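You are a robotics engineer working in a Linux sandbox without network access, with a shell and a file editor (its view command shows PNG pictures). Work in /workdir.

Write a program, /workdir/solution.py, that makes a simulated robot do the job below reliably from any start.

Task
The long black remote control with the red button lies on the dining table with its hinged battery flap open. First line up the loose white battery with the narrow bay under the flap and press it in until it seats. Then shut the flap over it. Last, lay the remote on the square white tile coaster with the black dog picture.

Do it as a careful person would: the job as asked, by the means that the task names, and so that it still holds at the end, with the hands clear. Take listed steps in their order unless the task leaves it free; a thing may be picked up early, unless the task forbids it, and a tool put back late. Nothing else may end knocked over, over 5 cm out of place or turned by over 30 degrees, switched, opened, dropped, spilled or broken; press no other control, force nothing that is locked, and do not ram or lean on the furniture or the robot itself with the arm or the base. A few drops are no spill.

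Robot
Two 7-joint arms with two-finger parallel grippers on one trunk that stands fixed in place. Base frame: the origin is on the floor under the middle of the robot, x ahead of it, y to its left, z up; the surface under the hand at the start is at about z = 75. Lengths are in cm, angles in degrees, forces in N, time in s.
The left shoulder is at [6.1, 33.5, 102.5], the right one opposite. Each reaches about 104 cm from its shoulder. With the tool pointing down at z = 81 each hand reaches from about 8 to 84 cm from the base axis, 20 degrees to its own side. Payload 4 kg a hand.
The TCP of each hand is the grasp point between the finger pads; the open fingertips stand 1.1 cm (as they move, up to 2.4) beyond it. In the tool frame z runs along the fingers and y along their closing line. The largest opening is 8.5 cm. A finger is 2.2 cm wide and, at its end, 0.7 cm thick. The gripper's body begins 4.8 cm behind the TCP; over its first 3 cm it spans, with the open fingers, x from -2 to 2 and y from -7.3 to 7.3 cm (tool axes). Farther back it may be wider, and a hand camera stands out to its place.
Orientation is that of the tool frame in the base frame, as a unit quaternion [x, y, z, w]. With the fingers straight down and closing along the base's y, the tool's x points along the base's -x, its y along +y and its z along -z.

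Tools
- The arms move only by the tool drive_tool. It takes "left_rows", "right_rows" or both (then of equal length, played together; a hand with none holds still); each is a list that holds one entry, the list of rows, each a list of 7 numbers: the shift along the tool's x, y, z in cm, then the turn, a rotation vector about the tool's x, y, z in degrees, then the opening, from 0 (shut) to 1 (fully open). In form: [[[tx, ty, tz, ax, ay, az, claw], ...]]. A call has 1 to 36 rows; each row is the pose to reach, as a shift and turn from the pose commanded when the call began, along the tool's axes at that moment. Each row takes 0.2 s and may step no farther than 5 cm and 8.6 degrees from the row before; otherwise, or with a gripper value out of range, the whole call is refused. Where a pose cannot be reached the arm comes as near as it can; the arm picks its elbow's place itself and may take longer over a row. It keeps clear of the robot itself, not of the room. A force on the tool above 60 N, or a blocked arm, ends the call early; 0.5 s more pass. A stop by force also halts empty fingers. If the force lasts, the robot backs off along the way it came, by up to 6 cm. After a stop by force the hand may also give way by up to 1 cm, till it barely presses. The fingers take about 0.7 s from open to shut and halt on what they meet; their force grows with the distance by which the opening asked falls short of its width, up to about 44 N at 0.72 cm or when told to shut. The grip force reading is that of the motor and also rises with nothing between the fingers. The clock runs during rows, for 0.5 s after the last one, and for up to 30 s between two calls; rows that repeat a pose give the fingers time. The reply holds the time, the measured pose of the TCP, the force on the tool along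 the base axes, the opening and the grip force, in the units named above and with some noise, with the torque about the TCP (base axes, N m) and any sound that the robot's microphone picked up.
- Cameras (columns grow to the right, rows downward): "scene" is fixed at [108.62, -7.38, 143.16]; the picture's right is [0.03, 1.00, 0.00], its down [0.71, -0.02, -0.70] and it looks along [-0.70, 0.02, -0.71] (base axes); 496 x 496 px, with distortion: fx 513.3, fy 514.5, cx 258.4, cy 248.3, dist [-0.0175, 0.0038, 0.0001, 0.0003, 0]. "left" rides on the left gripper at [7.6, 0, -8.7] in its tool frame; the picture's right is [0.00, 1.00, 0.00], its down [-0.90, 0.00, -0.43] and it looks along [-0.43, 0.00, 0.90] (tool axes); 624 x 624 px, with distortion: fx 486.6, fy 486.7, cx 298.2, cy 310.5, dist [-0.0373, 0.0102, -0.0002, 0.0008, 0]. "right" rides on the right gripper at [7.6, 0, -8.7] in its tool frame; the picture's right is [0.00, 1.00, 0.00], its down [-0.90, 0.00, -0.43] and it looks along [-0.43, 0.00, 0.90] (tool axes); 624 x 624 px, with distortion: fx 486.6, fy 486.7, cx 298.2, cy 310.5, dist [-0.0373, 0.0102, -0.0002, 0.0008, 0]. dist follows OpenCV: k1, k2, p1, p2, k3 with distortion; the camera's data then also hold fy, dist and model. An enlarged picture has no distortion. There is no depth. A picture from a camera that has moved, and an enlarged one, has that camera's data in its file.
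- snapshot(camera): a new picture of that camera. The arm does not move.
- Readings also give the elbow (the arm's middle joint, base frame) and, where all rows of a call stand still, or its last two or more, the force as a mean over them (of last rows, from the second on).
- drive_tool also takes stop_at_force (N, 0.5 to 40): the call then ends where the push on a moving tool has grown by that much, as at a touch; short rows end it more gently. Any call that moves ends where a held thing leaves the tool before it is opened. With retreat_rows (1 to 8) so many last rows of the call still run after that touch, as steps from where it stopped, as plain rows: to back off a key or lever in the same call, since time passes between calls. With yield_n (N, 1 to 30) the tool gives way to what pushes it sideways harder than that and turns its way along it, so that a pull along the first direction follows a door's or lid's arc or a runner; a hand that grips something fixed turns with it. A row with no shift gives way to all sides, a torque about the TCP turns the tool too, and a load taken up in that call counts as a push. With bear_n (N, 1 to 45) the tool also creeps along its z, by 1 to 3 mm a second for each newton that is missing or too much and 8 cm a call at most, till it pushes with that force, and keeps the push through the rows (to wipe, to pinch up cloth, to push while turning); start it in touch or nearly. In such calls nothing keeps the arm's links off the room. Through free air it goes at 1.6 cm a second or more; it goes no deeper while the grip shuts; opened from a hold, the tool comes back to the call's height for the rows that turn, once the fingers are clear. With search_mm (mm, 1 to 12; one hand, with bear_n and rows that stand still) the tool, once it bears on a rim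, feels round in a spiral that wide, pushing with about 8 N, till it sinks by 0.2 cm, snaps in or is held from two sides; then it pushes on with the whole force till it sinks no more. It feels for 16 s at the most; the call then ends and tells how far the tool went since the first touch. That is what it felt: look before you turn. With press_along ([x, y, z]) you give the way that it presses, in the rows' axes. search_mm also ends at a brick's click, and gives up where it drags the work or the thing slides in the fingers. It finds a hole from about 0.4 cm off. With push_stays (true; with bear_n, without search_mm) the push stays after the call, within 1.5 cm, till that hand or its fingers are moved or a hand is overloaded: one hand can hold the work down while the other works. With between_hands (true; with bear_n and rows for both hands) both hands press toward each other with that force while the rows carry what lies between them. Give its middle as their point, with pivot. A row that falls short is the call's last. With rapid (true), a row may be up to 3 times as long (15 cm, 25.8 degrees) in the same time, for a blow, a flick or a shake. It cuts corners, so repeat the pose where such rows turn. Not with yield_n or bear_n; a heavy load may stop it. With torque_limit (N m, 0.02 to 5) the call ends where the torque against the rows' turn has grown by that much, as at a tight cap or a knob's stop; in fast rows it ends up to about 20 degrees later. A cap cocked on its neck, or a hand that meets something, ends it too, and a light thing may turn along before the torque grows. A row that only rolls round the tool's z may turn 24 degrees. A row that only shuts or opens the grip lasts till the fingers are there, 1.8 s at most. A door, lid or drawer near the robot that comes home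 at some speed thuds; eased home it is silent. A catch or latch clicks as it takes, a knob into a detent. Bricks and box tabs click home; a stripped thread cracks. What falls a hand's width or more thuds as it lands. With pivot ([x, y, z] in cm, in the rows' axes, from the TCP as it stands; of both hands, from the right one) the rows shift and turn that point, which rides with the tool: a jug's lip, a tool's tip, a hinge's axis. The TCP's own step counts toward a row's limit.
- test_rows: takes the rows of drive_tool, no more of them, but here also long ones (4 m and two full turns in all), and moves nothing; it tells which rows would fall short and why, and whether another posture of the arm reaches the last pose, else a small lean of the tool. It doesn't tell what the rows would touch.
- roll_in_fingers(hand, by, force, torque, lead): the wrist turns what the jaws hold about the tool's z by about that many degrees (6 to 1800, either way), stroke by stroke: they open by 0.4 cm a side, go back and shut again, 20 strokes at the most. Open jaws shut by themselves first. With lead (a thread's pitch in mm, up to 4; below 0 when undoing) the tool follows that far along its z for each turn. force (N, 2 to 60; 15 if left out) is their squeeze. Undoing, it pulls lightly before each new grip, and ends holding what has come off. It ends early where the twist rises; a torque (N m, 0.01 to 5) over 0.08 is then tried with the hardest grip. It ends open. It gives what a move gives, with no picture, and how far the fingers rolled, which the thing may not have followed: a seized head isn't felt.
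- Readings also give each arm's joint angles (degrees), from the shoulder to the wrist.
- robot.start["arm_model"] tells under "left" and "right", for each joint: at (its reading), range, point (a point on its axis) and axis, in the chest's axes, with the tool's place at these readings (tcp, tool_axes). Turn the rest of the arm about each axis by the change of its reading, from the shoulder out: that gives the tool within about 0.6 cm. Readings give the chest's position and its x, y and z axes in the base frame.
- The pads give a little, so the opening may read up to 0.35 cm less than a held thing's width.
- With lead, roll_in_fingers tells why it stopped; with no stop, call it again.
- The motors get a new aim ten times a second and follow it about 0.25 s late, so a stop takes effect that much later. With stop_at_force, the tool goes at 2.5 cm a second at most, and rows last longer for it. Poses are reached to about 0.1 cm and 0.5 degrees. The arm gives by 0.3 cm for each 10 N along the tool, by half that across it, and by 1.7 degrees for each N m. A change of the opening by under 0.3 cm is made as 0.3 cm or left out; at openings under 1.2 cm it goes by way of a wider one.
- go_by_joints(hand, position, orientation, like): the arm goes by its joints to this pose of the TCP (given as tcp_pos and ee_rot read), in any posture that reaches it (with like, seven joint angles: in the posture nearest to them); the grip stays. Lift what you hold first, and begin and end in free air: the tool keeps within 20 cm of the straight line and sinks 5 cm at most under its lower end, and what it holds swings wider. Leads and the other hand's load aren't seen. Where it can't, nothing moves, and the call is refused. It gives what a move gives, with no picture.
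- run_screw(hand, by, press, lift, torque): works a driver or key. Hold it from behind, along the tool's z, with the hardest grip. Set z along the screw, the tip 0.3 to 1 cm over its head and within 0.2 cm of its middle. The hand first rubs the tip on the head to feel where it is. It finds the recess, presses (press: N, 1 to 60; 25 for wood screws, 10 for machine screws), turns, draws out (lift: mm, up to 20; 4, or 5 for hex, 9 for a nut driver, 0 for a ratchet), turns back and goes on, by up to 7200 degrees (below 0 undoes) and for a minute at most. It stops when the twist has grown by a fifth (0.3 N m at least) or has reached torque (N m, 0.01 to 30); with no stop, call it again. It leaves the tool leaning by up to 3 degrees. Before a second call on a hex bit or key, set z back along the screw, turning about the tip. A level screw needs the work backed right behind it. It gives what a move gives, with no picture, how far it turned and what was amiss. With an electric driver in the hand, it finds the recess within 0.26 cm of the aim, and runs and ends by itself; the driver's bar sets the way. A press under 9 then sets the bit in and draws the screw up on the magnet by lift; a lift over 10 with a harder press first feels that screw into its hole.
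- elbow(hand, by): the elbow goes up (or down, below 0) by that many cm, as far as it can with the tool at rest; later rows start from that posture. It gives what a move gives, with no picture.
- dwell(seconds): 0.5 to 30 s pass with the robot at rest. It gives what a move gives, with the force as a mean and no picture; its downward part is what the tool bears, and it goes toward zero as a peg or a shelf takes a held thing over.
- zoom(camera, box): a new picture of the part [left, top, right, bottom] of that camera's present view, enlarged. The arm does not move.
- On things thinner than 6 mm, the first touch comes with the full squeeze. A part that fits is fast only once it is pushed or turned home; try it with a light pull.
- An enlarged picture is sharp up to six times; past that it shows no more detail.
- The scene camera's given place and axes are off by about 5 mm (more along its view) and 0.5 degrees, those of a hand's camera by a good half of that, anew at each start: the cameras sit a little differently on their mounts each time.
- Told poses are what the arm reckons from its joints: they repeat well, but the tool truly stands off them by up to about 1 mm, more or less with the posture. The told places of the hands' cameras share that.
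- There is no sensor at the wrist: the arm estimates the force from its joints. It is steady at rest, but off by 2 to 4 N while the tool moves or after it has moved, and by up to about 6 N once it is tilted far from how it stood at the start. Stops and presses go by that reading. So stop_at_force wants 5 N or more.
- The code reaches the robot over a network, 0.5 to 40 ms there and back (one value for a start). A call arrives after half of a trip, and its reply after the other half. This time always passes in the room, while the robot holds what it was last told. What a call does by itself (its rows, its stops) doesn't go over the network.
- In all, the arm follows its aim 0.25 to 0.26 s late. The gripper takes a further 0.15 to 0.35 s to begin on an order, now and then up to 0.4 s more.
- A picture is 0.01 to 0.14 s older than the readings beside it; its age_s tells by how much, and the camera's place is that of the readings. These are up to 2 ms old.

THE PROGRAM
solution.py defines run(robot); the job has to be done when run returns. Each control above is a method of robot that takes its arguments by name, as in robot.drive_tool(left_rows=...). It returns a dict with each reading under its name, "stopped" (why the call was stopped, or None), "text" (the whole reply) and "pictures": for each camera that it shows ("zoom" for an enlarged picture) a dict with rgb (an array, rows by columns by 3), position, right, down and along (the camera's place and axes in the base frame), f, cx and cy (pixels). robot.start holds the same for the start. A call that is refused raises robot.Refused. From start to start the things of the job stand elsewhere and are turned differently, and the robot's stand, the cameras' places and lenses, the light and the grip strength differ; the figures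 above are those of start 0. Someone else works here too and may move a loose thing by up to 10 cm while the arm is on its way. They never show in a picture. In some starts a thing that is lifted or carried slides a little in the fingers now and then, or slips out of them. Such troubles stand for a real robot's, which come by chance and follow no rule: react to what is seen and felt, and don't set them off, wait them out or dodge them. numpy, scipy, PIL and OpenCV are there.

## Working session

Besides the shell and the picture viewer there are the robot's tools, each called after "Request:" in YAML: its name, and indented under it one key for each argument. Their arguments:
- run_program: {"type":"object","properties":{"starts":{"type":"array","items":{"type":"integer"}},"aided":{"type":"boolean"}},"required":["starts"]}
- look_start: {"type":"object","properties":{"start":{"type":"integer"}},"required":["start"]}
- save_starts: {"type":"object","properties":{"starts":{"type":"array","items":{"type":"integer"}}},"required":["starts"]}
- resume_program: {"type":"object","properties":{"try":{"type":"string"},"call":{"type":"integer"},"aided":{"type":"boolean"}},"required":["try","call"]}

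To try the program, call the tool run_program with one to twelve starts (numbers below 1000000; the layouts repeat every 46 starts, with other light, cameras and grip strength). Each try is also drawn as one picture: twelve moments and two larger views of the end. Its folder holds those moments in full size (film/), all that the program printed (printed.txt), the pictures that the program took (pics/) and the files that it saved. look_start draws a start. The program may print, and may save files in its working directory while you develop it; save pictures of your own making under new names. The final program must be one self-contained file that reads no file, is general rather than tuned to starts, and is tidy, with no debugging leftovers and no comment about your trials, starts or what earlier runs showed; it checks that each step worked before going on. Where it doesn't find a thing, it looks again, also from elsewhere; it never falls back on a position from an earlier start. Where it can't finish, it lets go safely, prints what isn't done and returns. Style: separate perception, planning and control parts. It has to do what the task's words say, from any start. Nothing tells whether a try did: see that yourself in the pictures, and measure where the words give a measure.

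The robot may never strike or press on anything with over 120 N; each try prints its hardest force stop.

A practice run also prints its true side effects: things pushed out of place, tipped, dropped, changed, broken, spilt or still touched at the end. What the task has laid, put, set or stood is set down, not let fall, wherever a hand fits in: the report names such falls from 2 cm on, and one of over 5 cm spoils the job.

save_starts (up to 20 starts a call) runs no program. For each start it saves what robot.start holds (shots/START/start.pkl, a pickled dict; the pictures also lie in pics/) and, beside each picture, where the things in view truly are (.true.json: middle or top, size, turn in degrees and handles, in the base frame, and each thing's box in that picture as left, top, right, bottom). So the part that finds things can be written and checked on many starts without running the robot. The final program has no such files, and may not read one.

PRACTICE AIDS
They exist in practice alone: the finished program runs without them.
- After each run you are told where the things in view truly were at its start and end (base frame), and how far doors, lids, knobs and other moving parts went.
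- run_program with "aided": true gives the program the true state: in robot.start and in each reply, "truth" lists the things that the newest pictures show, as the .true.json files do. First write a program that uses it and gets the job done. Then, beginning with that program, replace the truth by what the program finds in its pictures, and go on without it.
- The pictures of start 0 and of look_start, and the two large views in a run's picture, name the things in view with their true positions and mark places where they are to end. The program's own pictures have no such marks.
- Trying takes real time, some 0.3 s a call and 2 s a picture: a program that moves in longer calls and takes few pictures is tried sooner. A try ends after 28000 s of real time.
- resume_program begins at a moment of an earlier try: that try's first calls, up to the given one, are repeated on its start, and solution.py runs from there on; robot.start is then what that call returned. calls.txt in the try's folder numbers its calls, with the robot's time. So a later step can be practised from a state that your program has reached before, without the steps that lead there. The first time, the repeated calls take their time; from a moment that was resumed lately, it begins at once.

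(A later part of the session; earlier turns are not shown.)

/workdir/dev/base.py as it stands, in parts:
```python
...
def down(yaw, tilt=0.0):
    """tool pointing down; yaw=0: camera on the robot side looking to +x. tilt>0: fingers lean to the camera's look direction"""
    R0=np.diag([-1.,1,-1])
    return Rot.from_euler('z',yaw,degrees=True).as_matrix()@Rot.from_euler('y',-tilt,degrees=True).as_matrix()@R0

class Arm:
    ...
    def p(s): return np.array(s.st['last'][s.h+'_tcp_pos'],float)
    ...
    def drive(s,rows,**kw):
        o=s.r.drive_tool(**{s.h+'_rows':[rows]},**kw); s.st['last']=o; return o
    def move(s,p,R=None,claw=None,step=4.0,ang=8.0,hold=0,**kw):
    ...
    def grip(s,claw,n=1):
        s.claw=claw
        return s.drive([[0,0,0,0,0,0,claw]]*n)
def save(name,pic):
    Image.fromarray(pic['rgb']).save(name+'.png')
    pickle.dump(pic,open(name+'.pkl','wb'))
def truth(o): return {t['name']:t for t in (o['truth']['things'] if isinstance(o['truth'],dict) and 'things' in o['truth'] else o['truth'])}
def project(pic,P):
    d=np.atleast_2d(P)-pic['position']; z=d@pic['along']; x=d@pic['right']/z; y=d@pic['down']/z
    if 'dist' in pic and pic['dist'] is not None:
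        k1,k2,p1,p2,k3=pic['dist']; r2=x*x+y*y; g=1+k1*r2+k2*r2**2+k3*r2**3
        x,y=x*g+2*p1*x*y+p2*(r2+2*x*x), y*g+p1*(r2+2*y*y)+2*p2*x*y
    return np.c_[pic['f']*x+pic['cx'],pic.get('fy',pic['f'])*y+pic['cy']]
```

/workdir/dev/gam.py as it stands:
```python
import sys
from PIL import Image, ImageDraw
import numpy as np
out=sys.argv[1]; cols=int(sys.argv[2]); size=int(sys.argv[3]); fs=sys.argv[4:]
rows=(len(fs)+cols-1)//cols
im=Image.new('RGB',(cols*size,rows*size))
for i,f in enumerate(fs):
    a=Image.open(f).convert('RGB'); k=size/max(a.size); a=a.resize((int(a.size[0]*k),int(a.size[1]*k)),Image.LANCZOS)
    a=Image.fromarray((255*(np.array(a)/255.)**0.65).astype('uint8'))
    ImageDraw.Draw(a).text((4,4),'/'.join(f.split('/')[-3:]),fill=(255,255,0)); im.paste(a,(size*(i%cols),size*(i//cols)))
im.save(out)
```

View /workdir/pics/a.png

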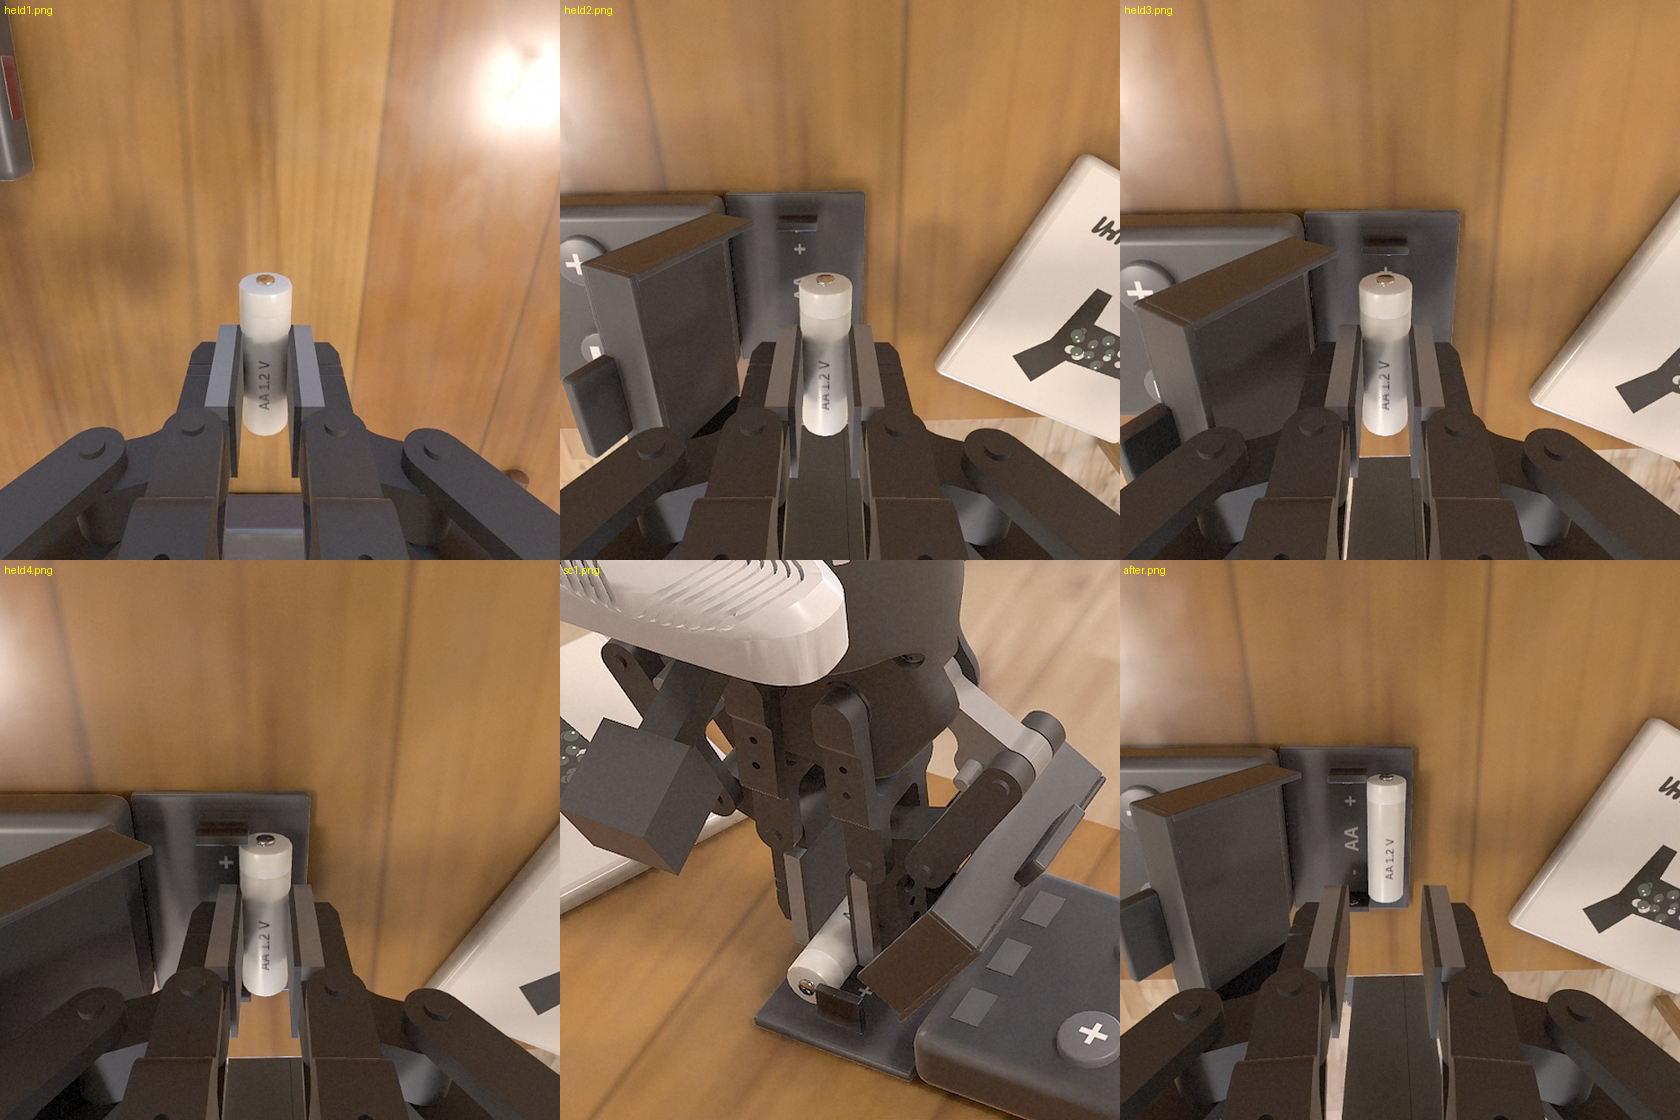

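```bash
cd /workdir; cat >> dev/base.py <<'E'
def brief(o,h='left'):
    return f"t={o['t']} p={o[h+'_tcp_pos']} F={o[h+'_ft_force']} gap={o[h+'_finger_gap']} g={o[h+'_gripper_force']} "+str([l[:110] for l in o['text'].split('\n') if not l.startswith(('left_','right_','chest','t:')) and 'allow' not in l])+str([k for k in o if not k.startswith(('left_','right_','chest')) and k not in('t','text','stopped','truth','pictures')])
def tr(robot,h='left',name=None):
    o=robot.snapshot(camera=h); T=truth(o)
    if name: save(name,o['pictures'][h])
    print('   ',{k[-6:]:(t['centre'],t.get('yaw'),t.get('tilt')) if 'now' not in t else t['now'] for k,t in T.items() if k in('battery','remote control','remote control battery flap')})
    return T
def scz(robot,P,name,half=10):
    sc=robot.snapshot(camera='scene')['pictures']['scene'] if 'scene' not in robot.start['pictures'] else robot.start['pictures']['scene']
    q=project(sc,P)[0]; h=half/np.linalg.norm(P-sc['position'])*sc['f']
    save(name,robot.zoom(camera='scene',box=[int(q[0]-h),int(q[1]-h),int(q[0]+h),int(q[1]+h)])['pictures']['zoom'])
def rot(ax,deg): return Rot.from_rotvec(np.array(ax,float)*deg,degrees=True).as_matrix()
E
cat dev/base.py > solution.py; cat >> solution.py <<'E'
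def run(robot):
    st={'last':robot.start}
    L=Arm(robot,'left',st); Rr=Arm(robot,'right',st)
    T=truth(robot.start); c=np.array(T['remote control']['centre']); c[2]=75; yaw=T['remote control']['yaw']
    u=np.array([np.cos(np.radians(yaw)),np.sin(np.radians(yaw)),0]); v=np.array([-u[1],u[0],0]); z=np.array([0,0,1.])
    b=np.array(T['battery']['centre'])
    Rr.move([40,-35,105])
    L.move([b[0],b[1],82],down(0),0.3,hold=2)
    print(brief(L.move([b[0],b[1],77.85],down(0),hold=2)))
    print(brief(L.grip(0,2))); bt=L.R.T@(b-L.p); print(bt)
    print(brief(L.move([b[0]-3,b[1],86],down(0),hold=1)))
    L.move([62,15,90],down(90)); L.move([62,0,90],down(yaw+180))
    bay=c-6.22*v
    R=rot(u,15)@down(yaw+180)
    print(R[:,2])
    L.move(bay+z*6-1*v-R@bt,R,hold=2)
    print(brief(L.move(bay+z*2.8-R@bt,R,hold=2)))
    print(brief(L.move(bay+z*2.8-R@bt,R,hold=2)));tr(robot,name='held3')
    o=L.move(bay+z*0.8-R@bt,R,step=0.1,stop_at_force=6); print(brief(o)); tr(robot,name='held4')
    scz(robot,bay+z*3,'sc1',7)
    for F in (10,15,20,30):
        o=L.drive([[0,0,0,0,0,0,0]]*8,bear_n=F,press_along=list(map(float,R.T@-z))); print(F,brief(o)); tr(robot,name='bear%d'%F)
    scz(robot,bay+z*3,'sc2',7)
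    o=L.grip(0.23,2); print(brief(o))
    o=L.move(L.p-R[:,2]*6,hold=1); print(brief(o)); tr(robot,name='after')
    save('after_z',robot.zoom(camera='left',box=[150,150,450,450])['pictures']['zoom'])
E
```

```text
(no output)
```

Request:
run_program:
  starts: [21]
  aided: true

```text
start 21: the program ran to its end; ended at 36 s after 27 calls; force stops 0; side effects: none; picture: runs/008_start21/film.png
truly, at the start (base frame, cm): remote control middle [62.8, 6.0, 76.0], turned -2.0 degrees; remote control battery flap middle [62.7, 3.2, 80.2], turned to 118.0 degrees (shut 0.0, open 125.0); tile coaster middle [60.6, -12.4, 75.4], turned 63.0 degrees; remote control power button middle [63.0, 12.3, 77.2], slid to -0.0 (shut 0.0, open 0.2); battery middle [73.1, 25.0, 75.7], turned 180.0 degrees; remote control channel down button middle [61.0, 6.9, 77.2], slid to -0.0 (shut 0.0, open 0.2); remote control channel up button middle [64.6, 6.8, 77.2], slid to -0.0 (shut 0.0, open 0.2)
truly, at the end (base frame, cm): remote control middle [63.1, 5.7, 76.0], turned -1.0 degrees; remote control battery flap middle [63.0, 3.1, 80.1], turned to 122.5 degrees (shut 0.0, open 125.0); tile coaster middle [60.6, -12.4, 75.4], turned 63.0 degrees; battery middle [62.9, -0.6, 76.1], turned -2.0 degrees; remote control channel down button middle [61.3, 6.6, 77.2], slid to -0.0 (shut 0.0, open 0.2); remote control channel up button middle [64.9, 6.5, 77.2], slid to -0.0 (shut 0.0, open 0.2); remote control power button middle [63.2, 12.0, 77.2], slid to -0.0 (shut 0.0, open 0.2); jar candle middle [95.0, -15.0, 80.0], turned 180.0 degrees
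truly, parts that move: remote control battery flap turns from 0 (shut) to 125 (open) degrees: 118 at the start, 118 to 122.5 on the way, 122.5 at the end; remote control power button slides from 0 (shut) to 2 (open) mm: -0 at the start, -0 to -0 on the way, -0 at the end; remote control channel down button slides from 0 (shut) to 2 (open) mm: -0 at the start, -0 to -0 on the way, -0 at the end; remote control channel up button slides from 0 (shut) to 2 (open) mm: -0 at the start, -0 to -0 on the way, -0 at the end
t=6.0 p=[73.05, 24.96, 77.89] F=[0.1, -0.2, 0.0] gap=2.52 g=0.1 []["left joints allow a turn about the tool's z of"]
t=7.3 p=[73.07, 25.01, 77.81] F=[-0.3, -0.1, 0.3] gap=1.4 g=28.9 []["left joints allow a turn about the tool's z of"]
[-0.03421995 -0.00578005  2.10995156]
t=8.6 p=[70.11, 24.98, 86.06] F=[0.4, -0.1, -0.3] gap=1.4 g=28.6 []["left joints allow a turn about the tool's z of"]
[ 0.00903265  0.25866138 -0.96592583]
t=17.0 p=[62.6, -0.77, 79.85] F=[-0.5, 0.3, -0.5] gap=1.4 g=28.9 []["left joints allow a turn about the tool's z of"]
t=18.1 p=[62.61, -0.76, 79.85] F=[-1.3, 0.6, -0.5] gap=1.4 g=28.8 []["left joints allow a turn about the tool's z of"]
    {'ontrol': ([62.8, 6.0, 76.0], -2.0, 0), 'y flap': 118.0, 'attery': ([62.6, -0.3, 77.8], -2.0, 16)}
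t=22.1 p=[62.62, -0.82, 78.79] F=[-2.1, 1.1, 0.9] gap=1.4 g=29.2 ['stopped in row 16 (left hand): the force on the tool changed by as much as was asked; the commanded pose now l']["left joints allow a turn about the tool's z of", 'stopped in row 16 (left hand)']
    {'ontrol': ([62.8, 6.0, 76.0], -1.0, 0), 'y flap': 118.0, 'attery': ([62.6, -0.3, 76.7], -2.0, 16)}
10 t=24.7 p=[62.63, -0.86, 78.58] F=[-4.6, 1.8, 10.3] gap=1.4 g=29.2 []["left joints allow a turn about the tool's z of"]
    {'ontrol': ([62.9, 6.0, 76.0], -1.0, 0), 'y flap': 118.0, 'attery': ([62.7, -0.3, 76.5], -2.0, 16)}
15 t=27.1 p=[62.72, -0.86, 78.15] F=[-4.1, 2.6, 12.6] gap=1.4 g=29.3 ['heard: snap']["left joints allow a turn about the tool's z of", 'heard']
    {'ontrol': ([62.9, 6.0, 76.0], -1.0, 0), 'y flap': 118.0, 'attery': ([62.7, -0.3, 76.1], -2.0, 16)}
20 t=29.5 p=[62.76, -0.87, 78.02] F=[-5.9, 3.3, 19.7] gap=1.4 g=28.7 []["left joints allow a turn about the tool's z of"]
    {'ontrol': ([63.0, 6.0, 76.0], -1.0, 0), 'y flap': 118.1, 'attery': ([62.8, -0.4, 76.1], -2.0, 15)}
30 t=31.9 p=[62.9, -0.92, 78.01] F=[-7.4, 5.0, 29.8] gap=1.4 g=28.8 []["left joints allow a turn about the tool's z of"]
    {'ontrol': ([63.1, 5.9, 76.0], -1.0, 0), 'y flap': 118.1, 'attery': ([62.9, -0.4, 76.1], -2.0, 14)}
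t=34.5 p=[62.88, -0.92, 78.1] F=[-0.8, 1.5, 1.9] gap=1.96 g=0.1 []["left joints allow a turn about the tool's z of"]
t=35.6 p=[62.6, -2.36, 81.62] F=[0.6, 0.3, 0.5] gap=1.96 g=0.0 []["left joints allow a turn about the tool's z of"]
    {'ontrol': ([63.1, 5.7, 76.0], -1.0, 0), 'y flap': 122.5, 'attery': ([62.9, -0.6, 76.1], -2.0, 13)}
```

```bash
cd /workdir; cat runs/008_start21/calls.txt | tr '\n' ';'; python3 dev/gam.py pics/a.png 3 560 runs/008_start21/{held3,held4,sc1,sc2,after,after_z}.png
cat dev/base.py > solution.py; cat >> solution.py <<'E'
def run(robot):
    st={'last':robot.start}
    L=Arm(robot,'left',st); L.claw=0
    z=np.array([0,0,1.]); bt=np.array([-0.03,0,2.11])
    for du,dv,dy in [(0,0,0),(.1,0,0),(.2,0,0),(.35,0,0),(-.1,0,0),(-.2,0,0),(-.35,0,0),(0,-.2,0),(0,-.4,0),(0,-.7,0),(0,.2,0),(0,0,4),(0,0,8)]:
        T=truth(robot.snapshot(camera='left')); c=np.array(T['remote control']['centre']); c[2]=75; yaw=T['remote control']['yaw']
        u=np.array([np.cos(np.radians(yaw)),np.sin(np.radians(yaw)),0]); v=np.array([-u[1],u[0],0])
        bay=c-6.22*v+du*u+dv*v
        R=rot(z,dy)@rot(u,15)@down(yaw+180)
        L.move(bay+z*2.6-R@bt,R,hold=2);L.move(bay+z*2.6-R@bt,R,hold=1)
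        o=L.move(bay+z*0.8-R@bt,R,step=0.08,stop_at_force=5); print((du,dv,dy),(L.p+L.R@bt-c+6.22*v).round(2),o['left_ft_force'],o.get('heard')); tr(robot)
        if o.get('heard'): break
        L.move(L.p+z*1.2)
E
```

```text
1 2.3 s drive_tool;2 4.6 s drive_tool;3 6.0 s drive_tool;4 7.3 s drive_tool;5 8.6 s drive_tool;6 11.5 s drive_tool;7 14.5 s drive_tool;8 15.8 s drive_tool;9 17.0 s drive_tool;10 18.1 s drive_tool;11 18.1 s snapshot;12 22.1 s drive_tool;13 22.2 s snapshot;14 22.4 s zoom;15 24.7 s drive_tool;16 24.7 s snapshot;17 27.1 s drive_tool;18 27.1 s snapshot;19 29.5 s drive_tool;20 29.5 s snapshot;21 31.9 s drive_tool;22 31.9 s snapshot;23 32.2 s zoom;24 34.5 s drive_tool;25 35.6 s drive_tool;26 35.6 s snapshot;27 36.0 s zoom;
```

Request:
resume_program:
  try: "008_start21"
  call: 10
  aided: true

```text
start 21: the program ran to its end; ended at 103 s after 78 calls; force stops 0; side effects: remote cell is still touched; picture: runs/009_start21/film.png
truly, at the start (base frame, cm): remote control middle [62.8, 6.0, 76.0], turned -2.0 degrees; remote control battery flap middle [62.7, 3.2, 80.2], turned to 118.0 degrees (shut 0.0, open 125.0); tile coaster middle [60.6, -12.4, 75.4], turned 63.0 degrees; remote control power button middle [63.0, 12.3, 77.2], slid to -0.0 (shut 0.0, open 0.2); battery middle [73.1, 25.0, 75.7], turned 180.0 degrees; remote control channel down button middle [61.0, 6.9, 77.2], slid to -0.0 (shut 0.0, open 0.2); remote control channel up button middle [64.6, 6.8, 77.2], slid to -0.0 (shut 0.0, open 0.2)
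truly, at the end (base frame, cm): remote control middle [62.4, 5.9, 76.7], turned 4.0 degrees; remote control battery flap middle [62.6, 3.4, 81.1], turned to 118.0 degrees (shut 0.0, open 125.0); tile coaster middle [60.6, -12.4, 75.4], turned 63.0 degrees; battery middle [62.8, -0.4, 77.9], turned 9.0 degrees; remote control channel up button middle [64.1, 7.0, 77.8], slid to -0.0 (shut 0.0, open 0.2); remote control channel down button middle [60.5, 6.7, 77.8], slid to -0.0 (shut 0.0, open 0.2); remote control power button middle [61.9, 12.2, 77.4], slid to -0.0 (shut 0.0, open 0.2); jar candle middle [95.0, -15.0, 80.0], turned 180.0 degrees
truly, parts that move: remote control battery flap turns from 0 (shut) to 125 (open) degrees: 118 at the start, 117.9 to 118.1 on the way, 118 at the end; remote control power button slides from 0 (shut) to 2 (open) mm: -0 at the start, -0 to -0 on the way, -0 at the end; remote control channel down button slides from 0 (shut) to 2 (open) mm: -0 at the start, -0 to -0 on the way, -0 at the end; remote control channel up button slides from 0 (shut) to 2 (open) mm: -0 at the start, -0 to -0 on the way, -0 at the end
(0, 0, 0) [ 0.08 -0.04  1.75] [-0.9, 1.1, 1.6] None
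    {'ontrol': ([62.9, 6.0, 76.0], -1.0, 0), 'y flap': 118.0, 'attery': ([62.7, -0.3, 76.7], -2.0, 16)}
(0.1, 0, 0) [ 0.16 -0.03  1.75] [-0.4, 0.7, 0.9] None
    {'ontrol': ([62.9, 6.1, 76.0], -1.0, 0), 'y flap': 118.0, 'attery': ([62.7, -0.3, 76.7], -1.0, 16)}
(0.2, 0, 0) [ 0.22 -0.04  1.79] [-0.5, 0.1, 2.2] None
    {'ontrol': ([63.0, 6.2, 76.0], -1.0, 0), 'y flap': 118.0, 'attery': ([62.9, -0.2, 76.8], -1.0, 16)}
(0.35, 0, 0) [ 0.39 -0.04  2.3 ] [-1.4, -0.1, 1.4] None
    {'ontrol': ([63.0, 6.3, 76.0], -1.0, 0), 'y flap': 117.9, 'attery': ([63.3, -0.1, 77.3], -1.0, 16)}
(-0.1, 0, 0) [-0.06 -0.08  1.74] [-0.7, 1.3, 1.4] None
    {'ontrol': ([63.0, 6.3, 76.0], -1.0, 0), 'y flap': 118.0, 'attery': ([62.8, 0.0, 76.7], -1.0, 16)}
(-0.2, 0, 0) [-0.2  -0.02  1.74] [-0.3, 1.2, 1.6] None
    {'ontrol': ([62.8, 6.4, 76.0], 0.0, 0), 'y flap': 118.0, 'attery': ([62.7, 0.1, 76.7], -1.0, 16)}
(-0.35, 0, 0) [-0.32  0.04  1.75] [0.1, 0.7, 2.0] None
    {'ontrol': ([62.6, 6.6, 76.0], -1.0, 0), 'y flap': 118.0, 'attery': ([62.4, 0.2, 76.8], -1.0, 16)}
(0, -0.2, 0) [ 0.06 -0.23  1.72] [-0.4, 1.2, 0.5] None
    {'ontrol': ([62.7, 6.6, 76.0], -1.0, 0), 'y flap': 118.0, 'attery': ([62.5, 0.2, 76.7], -1.0, 16)}
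(0, -0.4, 0) [ 0.05 -0.38  1.7 ] [0.0, 1.2, 0.8] None
    {'ontrol': ([62.7, 6.2, 76.0], -1.0, 0), 'y flap': 118.0, 'attery': ([62.5, -0.1, 76.7], -1.0, 16)}
(0, -0.7, 0) [ 0.01 -0.74  1.73] [-0.9, 1.3, 1.4] None
    {'ontrol': ([62.7, 5.6, 76.0], 0.0, 0), 'y flap': 118.0, 'attery': ([62.6, -0.8, 76.7], -1.0, 16)}
(0, 0.2, 0) [0.05 0.22 1.75] [-0.7, 1.3, 1.0] None
    {'ontrol': ([62.7, 5.8, 76.0], 1.0, 0), 'y flap': 118.1, 'attery': ([62.7, -0.5, 76.8], 0.0, 16)}
(0, 0, 4) [-0.02 -0.01  1.73] [-0.3, 1.1, 1.5] None
    {'ontrol': ([62.7, 5.8, 76.0], 1.0, 0), 'y flap': 118.0, 'attery': ([62.8, -0.6, 76.7], 5.0, 16)}
(0, 0, 8) [0.05 0.01 1.75] [-0.7, 1.0, 1.8] None
    {'ontrol': ([62.4, 5.9, 76.0], 5.0, 0), 'y flap': 118.0, 'attery': ([62.8, -0.4, 76.7], 9.0, 16)}
```

View /workdir/pics/a.png

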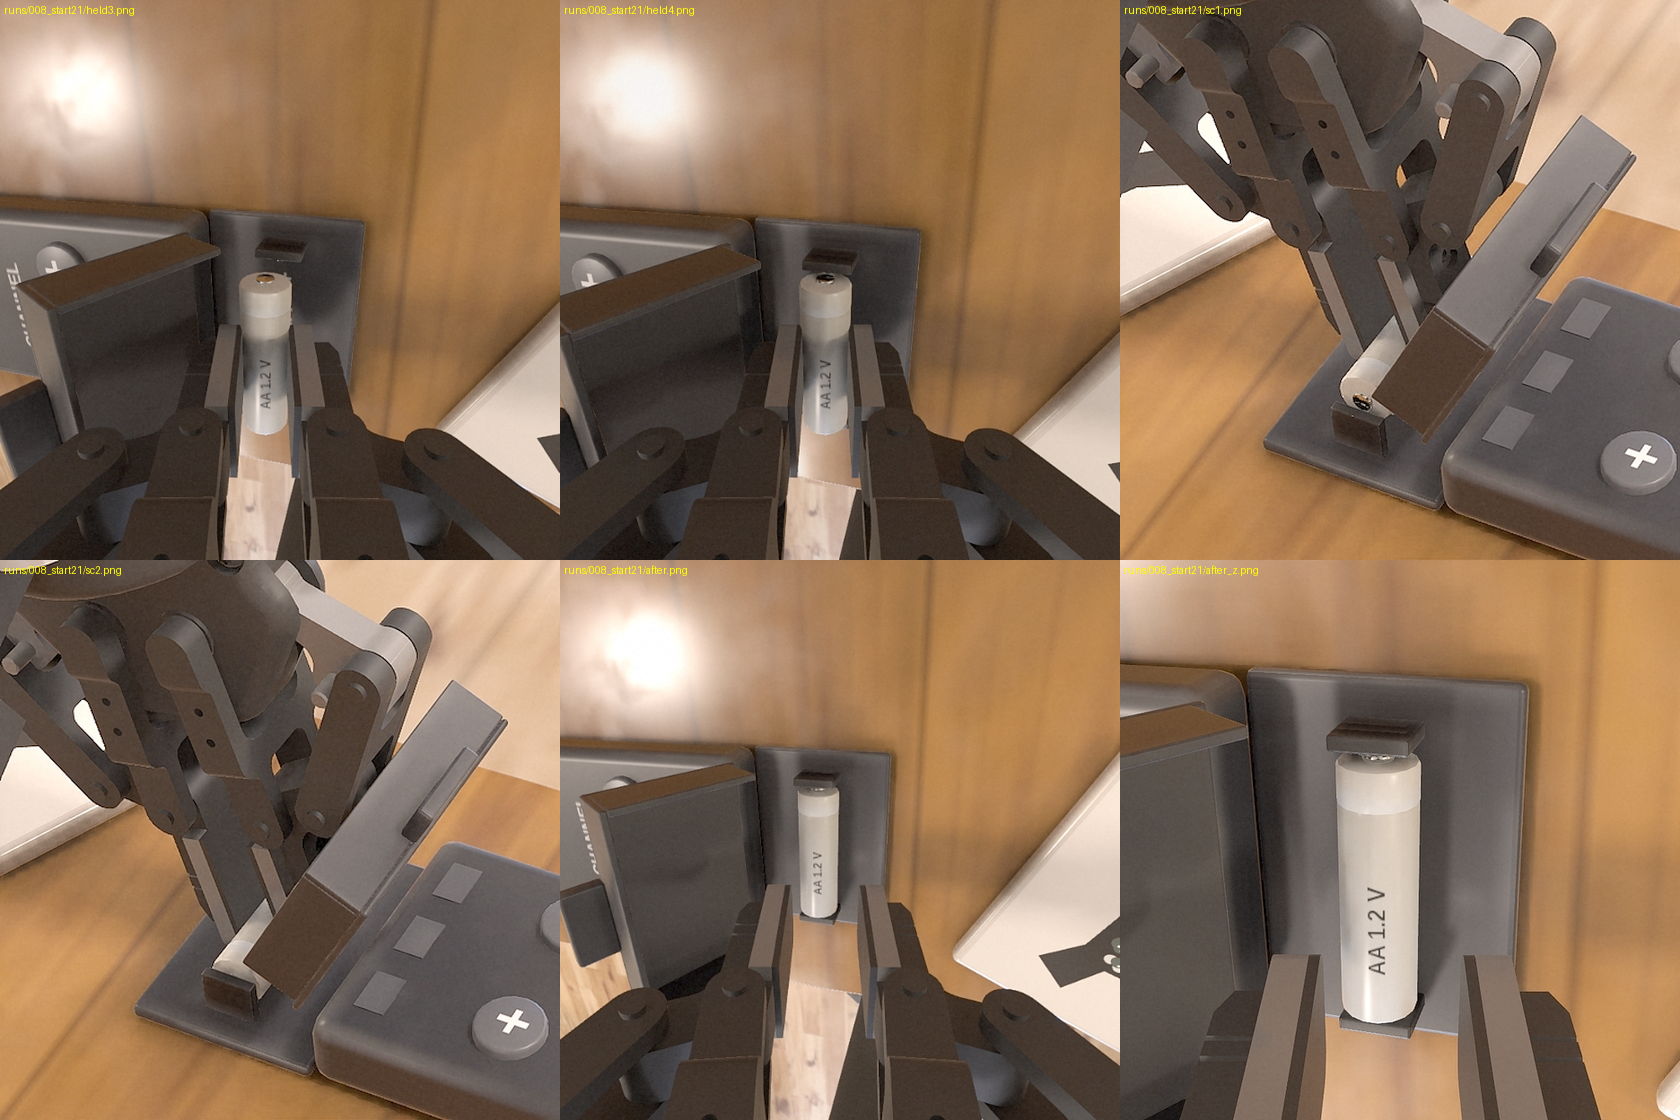

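```bash
cd /workdir; cat dev/base.py > solution.py; cat >> solution.py <<'E'
def run(robot):
    st={'last':robot.start}
    L=Arm(robot,'left',st); Rr=Arm(robot,'right',st)
    st['last']=robot.dwell(seconds=0.5); L.claw=0.23
    z=np.array([0,0,1.])
    L.move(L.p+z*6,claw=0)
    T=tr(robot); c=np.array(T['remote control']['centre']); c[2]=75; yaw=T['remote control']['yaw']
    u=np.array([np.cos(np.radians(yaw)),np.sin(np.radians(yaw)),0]); v=np.array([-u[1],u[0],0])
    R=down(yaw+90)
    piv=c-3.95*v+2.2*z
    def tcp(a,r=4.2):
        a=np.radians(a); return piv+r*(-np.cos(a)*v+np.sin(a)*z)+1.1*v+(2.42+0.1)*z
    L.move(c+2*v+z*13,R,hold=1)
    L.move(c+1.5*v+z*8.2,R,hold=1); tr(robot,name='f0')
    for a in (120,105,90,75,60,45,30,15,8):
        o=L.move(tcp(a),R,step=0.6); print(a,brief(o)); tr(robot)
        if a in(90,45,8): scz(robot,piv,'sc%d'%a,9)
    o=L.move(tcp(-6),R,step=0.1,stop_at_force=6); print(brief(o)); tr(robot)
    for F in (6,10,15,20):
        o=L.drive([[0,0,0,0,0,0,0]]*6,bear_n=F); print(F,brief(o)); tr(robot)
    L.move(L.p+z*10,claw=0); L.move(c+z*16,R,claw=1,hold=1); T=tr(robot,name='shut'); scz(robot,piv,'sc_shut',12)
    c=np.array(T['remote control']['centre']); c[2]=75
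    L.move(c+z*2.0,R,claw=1,hold=1); tr(robot,name='pre')
    print(brief(L.grip(0,1))); tr(robot,name='grip')
    L.move(L.p+z*2,hold=1); tr(robot,name='lift')
    k=np.array(truth(robot.snapshot(camera='scene'))['tile coaster']['centre'])
    print(brief(L.move([k[0],k[1]+2,L.p[2]],hold=1))); tr(robot,name='over')
    o=L.move(L.p-z*2,step=0.1,stop_at_force=6); print(brief(o)); tr(robot)
    L.grip(1); L.move(L.p+z*12); tr(robot,name='end'); scz(robot,k,'sc_end',12)
E
```

```text
(no output)
```

Request:
resume_program:
  try: "008_start21"
  call: 25
  aided: true

```text
start 21: the program ran to its end; ended at 79 s after 61 calls; force stops 0; side effects: none; picture: runs/010_start21/film.png
truly, at the start (base frame, cm): remote control middle [62.8, 6.0, 76.0], turned -2.0 degrees; remote control battery flap middle [62.7, 3.2, 80.2], turned to 118.0 degrees (shut 0.0, open 125.0); tile coaster middle [60.6, -12.4, 75.4], turned 63.0 degrees; remote control power button middle [63.0, 12.3, 77.2], slid to -0.0 (shut 0.0, open 0.2); battery middle [73.1, 25.0, 75.7], turned 180.0 degrees; remote control channel down button middle [61.0, 6.9, 77.2], slid to -0.0 (shut 0.0, open 0.2); remote control channel up button middle [64.6, 6.8, 77.2], slid to -0.0 (shut 0.0, open 0.2)
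truly, at the end (base frame, cm): remote control middle [60.7, -10.5, 76.8], turned -1.0 degrees; remote control battery flap middle [60.5, -17.5, 77.6], turned to -0.0 degrees (shut 0.0, open 125.0); tile coaster middle [60.6, -12.4, 75.4], turned 63.0 degrees; remote control channel down button middle [58.9, -9.6, 78.0], slid to -0.0 (shut 0.0, open 0.2); remote control channel up button middle [62.5, -9.6, 78.0], slid to -0.0 (shut 0.0, open 0.2); remote control power button middle [60.8, -4.2, 78.0], slid to -0.0 (shut 0.0, open 0.2); jar candle middle [95.0, -15.0, 80.0], turned 180.0 degrees
truly, parts that move: remote control battery flap turns from 0 (shut) to 125 (open) degrees: 118 at the start, -0 to 122.5 on the way, -0 at the end; remote control power button slides from 0 (shut) to 2 (open) mm: -0 at the start, -0 to -0 on the way, -0 at the end; remote control channel down button slides from 0 (shut) to 2 (open) mm: -0 at the start, -0 to -0 on the way, -0 at the end; remote control channel up button slides from 0 (shut) to 2 (open) mm: -0 at the start, -0 to -0 on the way, -0 at the end
1.7, 1.0] gap=0.0 g=22.9 []["left joints allow a turn about the tool's z of"]
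    {'ontrol': ([63.1, 5.7, 76.0], -1.0, 0), 'y flap': 30.7}
15 t=50.9 p=[62.98, -1.09, 80.8] F=[-0.2, 0.7, 0.8] gap=0.0 g=23.5 []["left joints allow a turn about the tool's z of"]
    {'ontrol': ([63.1, 5.7, 76.0], -1.0, 0), 'y flap': 15.7}
8 t=51.6 p=[62.97, -1.37, 80.24] F=[0.2, 0.7, 0.5] gap=0.0 g=23.8 []["left joints allow a turn about the tool's z of"]
    {'ontrol': ([63.1, 5.7, 76.0], -1.0, 0), 'y flap': 5.2}
t=54.4 p=[63.01, -1.37, 79.9] F=[-0.2, 1.0, 2.5] gap=0.0 g=19.3 ['stopped in row 10 (left hand): the force on the tool changed by as much as was asked; the commanded pose now l']["left joints allow a turn about the tool's z of", 'stopped in row 10 (left hand)']
    {'ontrol': ([63.1, 5.7, 76.0], -1.0, 0), 'y flap': 3.8}
6 t=56.2 p=[62.98, -1.39, 79.85] F=[-1.7, 2.2, 6.0] gap=0.0 g=18.9 []["left joints allow a turn about the tool's z of"]
    {'ontrol': ([63.1, 5.7, 76.0], -1.0, 0), 'y flap': 3.4}
10 t=58.0 p=[63.0, -1.42, 79.8] F=[-0.8, 2.1, 10.2] gap=0.0 g=19.0 []["left joints allow a turn about the tool's z of"]
    {'ontrol': ([63.1, 5.6, 76.0], -1.0, 0), 'y flap': 2.6}
15 t=59.8 p=[63.03, -1.45, 79.63] F=[-3.2, 2.9, 15.0] gap=0.0 g=18.8 ['heard: click']["left joints allow a turn about the tool's z of", 'heard']
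    {'ontrol': ([63.1, 5.6, 76.0], -1.0, 0), 'y flap': -0.0}
20 t=61.5 p=[63.05, -1.47, 79.62] F=[-3.9, 4.4, 20.0] gap=0.0 g=18.5 []["left joints allow a turn about the tool's z of"]
    {'ontrol': ([63.1, 5.6, 76.0], -1.0, 0), 'y flap': -0.0}
    {'ontrol': ([63.1, 5.6, 76.0], -1.0, 0), 'y flap': -0.0}
    {'ontrol': ([63.1, 5.6, 76.0], -1.0, 0), 'y flap': -0.0}
t=67.9 p=[63.02, 5.64, 77.07] F=[0.4, 0.2, 0.0] gap=7.2 g=28.4 []["left joints allow a turn about the tool's z of"]
    {'ontrol': ([63.0, 5.6, 76.0], -1.0, 0), 'y flap': -0.0}
    {'ontrol': ([63.1, 5.6, 78.0], -1.0, 0), 'y flap': -0.0}
t=71.2 p=[60.6, -10.43, 79.04] F=[0.5, 0.2, -0.7] gap=7.2 g=28.6 []["left joints allow a turn about the tool's z of"]
    {'ontrol': ([60.6, -10.4, 78.0], -1.0, 0), 'y flap': -0.0}
t=75.5 p=[60.72, -10.45, 77.9] F=[-0.1, 0.7, 0.2] gap=7.2 g=28.5 ['stopped in row 18 (left hand): the force on the tool changed by as much as was asked; the commanded pose now l']["left joints allow a turn about the tool's z of", 'stopped in row 18 (left hand)']
    {'ontrol': ([60.7, -10.5, 76.8], -1.0, 0), 'y flap': -0.0}
    {'ontrol': ([60.7, -10.5, 76.8], -1.0, 0), 'y flap': -0.0}
```

```bash
cd /workdir; head -14 runs/010_start21/printed.txt | cut -c1-120; python3 dev/gam.py pics/a.png 3 520 runs/010_start21/{sc90,sc8,shut,pre,over,end}.png
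cat > dev/fam.py <<'E'
import json,numpy as np
S={'L':np.array([6.1,33.5,102.5]),'R':np.array([5.8,-33.5,102.5])}
for s in range(46):
    th={}
    for c in ['scene','left','right']:
        for t in json.load(open(f'shots/{s}/pics/000_{c}.true.json'))['things']: th[t['name']]=t
    r=th['remote control']; c=np.array(r['centre']); c[2]=75; a=np.radians(r['yaw']); u=np.array([np.cos(a),np.sin(a),0]); v=np.array([-u[1],u[0],0]); z=np.array([0,0,1.])
    out=[]
    for h,sh in S.items():
        best=None
        for th_ in sorted(range(-70,71,5),key=abs):
            t=np.radians(th_); d=np.sin(t)*v-np.cos(t)*z
            vg=6.5 if th_<=0 else -2.5
            if 0<th_<30: continue
            w=c+vg*v+1.2*z-32.4*d
            if np.linalg.norm(w-sh)<72: best=th_; break
        fb=None
        for al in sorted(range(-80,81,5),key=abs):
            t=np.radians(al); d=np.cos(t)*(-0.47*v-0.88*z)+np.sin(t)*u
            w=c-2.9*v+5.8*z-np.sign(al)*2.3*u-32.9*d
            if np.linalg.norm(w-sh)<72: fb=al; break
        out.append(f'{h}: body {best} flap {fb}')
    bay=c-6.2*v; w=bay+1.1*z+33*(np.cos(.26)*z-np.sin(.26)*v)
    print(s,r['centre'][:2],r['yaw'],out,'inplace',round(np.linalg.norm(w-S['L']),1))
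E
python3 dev/fam.py
```

```text
    {'ontrol': ([63.1, 5.7, 76.0], -1.0, 0), 'y flap': 122.5, 'attery': ([62.9, -0.6, 76.1], -2.0, 13)}
    {'ontrol': ([63.1, 5.7, 76.0], -1.0, 0), 'y flap': 122.5, 'attery': ([62.9, -0.6, 76.1], -2.0, 13)}
120 t=43.5 p=[63.15, 4.92, 83.39] F=[0.8, 1.3, 0.5] gap=0.0 g=23.5 []["left joints allow a turn about the tool's z of"]
    {'ontrol': ([63.1, 5.7, 76.0], -1.0, 0), 'y flap': 110.4, 'attery': ([62.9, -0.6, 76.1], -2.0, 13)}
105 t=44.5 p=[62.96, 3.93, 83.79] F=[0.7, 1.6, -0.7] gap=0.0 g=23.1 []["left joints allow a turn about the tool's z of"]
    {'ontrol': ([63.1, 5.7, 76.0], -1.0, 0), 'y flap': 100.9, 'attery': ([62.9, -0.6, 76.1], -2.0, 13)}
90 t=45.5 p=[63.13, 2.87, 83.94] F=[-0.8, 1.1, -0.3] gap=0.0 g=22.7 []["left joints allow a turn about the tool's z of"]
    {'ontrol': ([63.1, 5.7, 76.0], -1.0, 0), 'y flap': 89.5, 'attery': ([62.9, -0.6, 76.1], -2.0, 13)}
75 t=46.7 p=[62.94, 1.73, 83.68] F=[-0.9, 1.5, 0.0] gap=0.0 g=23.7 []["left joints allow a turn about the tool's z of"]
    {'ontrol': ([63.1, 5.7, 76.0], -1.0, 0), 'y flap': 74.0, 'attery': ([62.9, -0.6, 76.1], -2.0, 13)}
60 t=47.7 p=[63.06, 0.81, 83.36] F=[-0.4, 1.9, -0.4] gap=0.0 g=23.3 []["left joints allow a turn about the tool's z of"]
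    {'ontrol': ([63.1, 5.7, 76.0], -1.0, 0), 'y flap': 60.6, 'attery': ([62.9, -0.6, 76.1], -2.0, 13)}
45 t=48.6 p=[63.02, -0.13, 82.69] F=[-0.3, 1.4, 0.7] gap=0.0 g=22.7 []["left joints allow a turn about the tool's z of"]
    {'ontrol': ([63.1, 5.7, 76.0], -1.0, 0), 'y flap': 45.4, 'attery': ([62.9, -0.6, 76.1], -2.0, 13)}
0 [63.8, -4.0] 32.0 ['L: body 0 flap 0', 'R: body 0 flap 0'] inplace 82.5
1 [83.0, 5.9] 62.0 ['L: body -10 flap 0', 'R: body None flap 15'] inplace 96.4
2 [85.6, 8.0] -72.0 ['L: body 30 flap 75', 'R: body 30 flap None'] inplace 72.3
3 [91.6, -1.7] -150.0 ['L: body 60 flap None', 'R: body None flap -40'] inplace 81.5
4 [76.7, -9.3] -35.0 ['L: body None flap 20', 'R: body 30 flap 45'] inplace 83.1
5 [86.3, -4.2] 141.0 ['L: body None flap -25', 'R: body -20 flap -10'] inplace 93.4
6 [66.2, 7.9] -91.0 ['L: body 0 flap 30', 'R: body 30 flap -40'] inplace 52.3
7 [71.9, -0.8] 27.0 ['L: body 0 flap 0', 'R: body None flap 5'] inplace 86.8
8 [93.8, -7.9] -103.0 ['L: body 50 flap None', 'R: body 45 flap None'] inplace 82.9
9 [59.0, -3.5] 146.0 ['L: body 0 flap 0', 'R: body 0 flap 0'] inplace 66.2
10 [83.0, 5.3] -92.0 ['L: body 30 flap None', 'R: body 30 flap None'] inplace 68.3
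11 [81.7, 0.7] -84.0 ['L: body 30 flap None', 'R: body 30 flap None'] inplace 70.2
12 [57.0, 14.0] 40.0 ['L: body 0 flap 0', 'R: body 0 flap 0'] inplace 67.9
13 [91.8, -1.3] 43.0 ['L: body -35 flap None', 'R: body None flap 30'] inplace 106.1
14 [88.4, 0.0] -84.0 ['L: body 35 flap None', 'R: body 30 flap None'] inplace 76.4
15 [63.1, -2.7] -128.0 ['L: body 30 flap None', 'R: body 0 flap 0'] inplace 53.2
16 [70.6, -2.4] 167.0 ['L: body 30 flap -10', 'R: body 0 flap 0'] inplace 71.4
17 [88.2, -4.9] -39.0 ['L: body None flap 40', 'R: body 35 flap None'] inplace 88.4
18 [79.2, 0.9] 100.0 ['L: body -10 flap 0', 'R: body -10 flap 0'] inplace 92.7
19 [70.5, 5.5] -77.0 ['L: body 30 flap 30', 'R: body 30 flap None'] inplace 59.3
20 [81.8, 5.9] -108.0 ['L: body 30 flap None', 'R: body 40 flap -60'] inplace 66.1
21 [62.8, 6.0] -2.0 ['L: body 0 flap 0', 'R: body 30 flap 15'] inplace 70.5
22 [66.8, 8.1] -95.0 ['L: body 30 flap 40', 'R: body 30 flap -35'] inplace 52.3
23 [70.2, 9.0] -70.0 ['L: body 30 flap 20', 'R: body 30 flap None'] inplace 58.6
24 [81.0, -3.9] -107.0 ['L: body 30 flap None', 'R: body 30 flap -60'] inplace 69.5
25 [70.5, -0.9] -125.0 ['L: body 30 flap None', 'R: body 30 flap -15'] inplace 58.7
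26 [89.7, -2.3] -8.0 ['L: body None flap 30', 'R: body None flap 50'] inplace 96.0
27 [77.2, 1.4] 7.0 ['L: body -15 flap 5', 'R: body None flap 25'] inplace 86.7
28 [83.7, 3.0] -25.0 ['L: body None flap 20', 'R: body 35 flap 75'] inplace 83.9
29 [69.0, -9.8] 55.0 ['L: body 0 flap 0', 'R: body 0 flap 0'] inplace 91.2
30 [70.6, 2.4] 93.0 ['L: body 0 flap 0', 'R: body 0 flap 0'] inplace 85.0
31 [76.0, 2.0] 39.0 ['L: body 0 flap 0', 'R: body None flap 10'] inplace 90.2
32 [79.4, -4.9] 29.0 ['L: body -15 flap 5', 'R: body None flap 10'] inplace 95.5
33 [84.2, 0.2] -95.0 ['L: body 30 flap None', 'R: body 30 flap None'] inplace 71.3
34 [89.6, -6.7] 70.0 ['L: body -30 flap None', 'R: body -30 flap 20'] inplace 107.4
35 [70.5, -10.9] -175.0 ['L: body 30 flap -35', 'R: body 0 flap 0'] inplace 70.0
36 [81.1, -3.1] -36.0 ['L: body None flap 25', 'R: body 30 flap 75'] inplace 82.4
37 [91.7, -9.8] 52.0 ['L: body -35 flap None', 'R: body None flap 20'] inplace 110.5
38 [63.1, 12.6] -65.0 ['L: body 0 flap 0', 'R: body 30 flap None'] inplace 51.7
39 [55.5, 1.9] -154.0 ['L: body 0 flap 0', 'R: body 0 flap 0'] inplace 47.1
40 [86.2, -7.0] 99.0 ['L: body -35 flap -25', 'R: body -15 flap 5'] inplace 102.2
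41 [86.6, -0.5] 0.0 ['L: body None flap 20', 'R: body None flap 40'] inplace 94.2
42 [79.8, 0.8] 133.0 ['L: body None flap -5', 'R: body -10 flap 0'] inplace 87.6
43 [82.5, 1.3] -47.0 ['L: body None flap 35', 'R: body 30 flap None'] inplace 78.3
44 [76.1, 4.9] 117.0 ['L: body 0 flap 0', 'R: body -5 flap 0'] inplace 86.1
45 [62.1, -8.9] 116.0 ['L: body 0 flap 0', 'R: body 0 flap 0'] inplace 78.2
```

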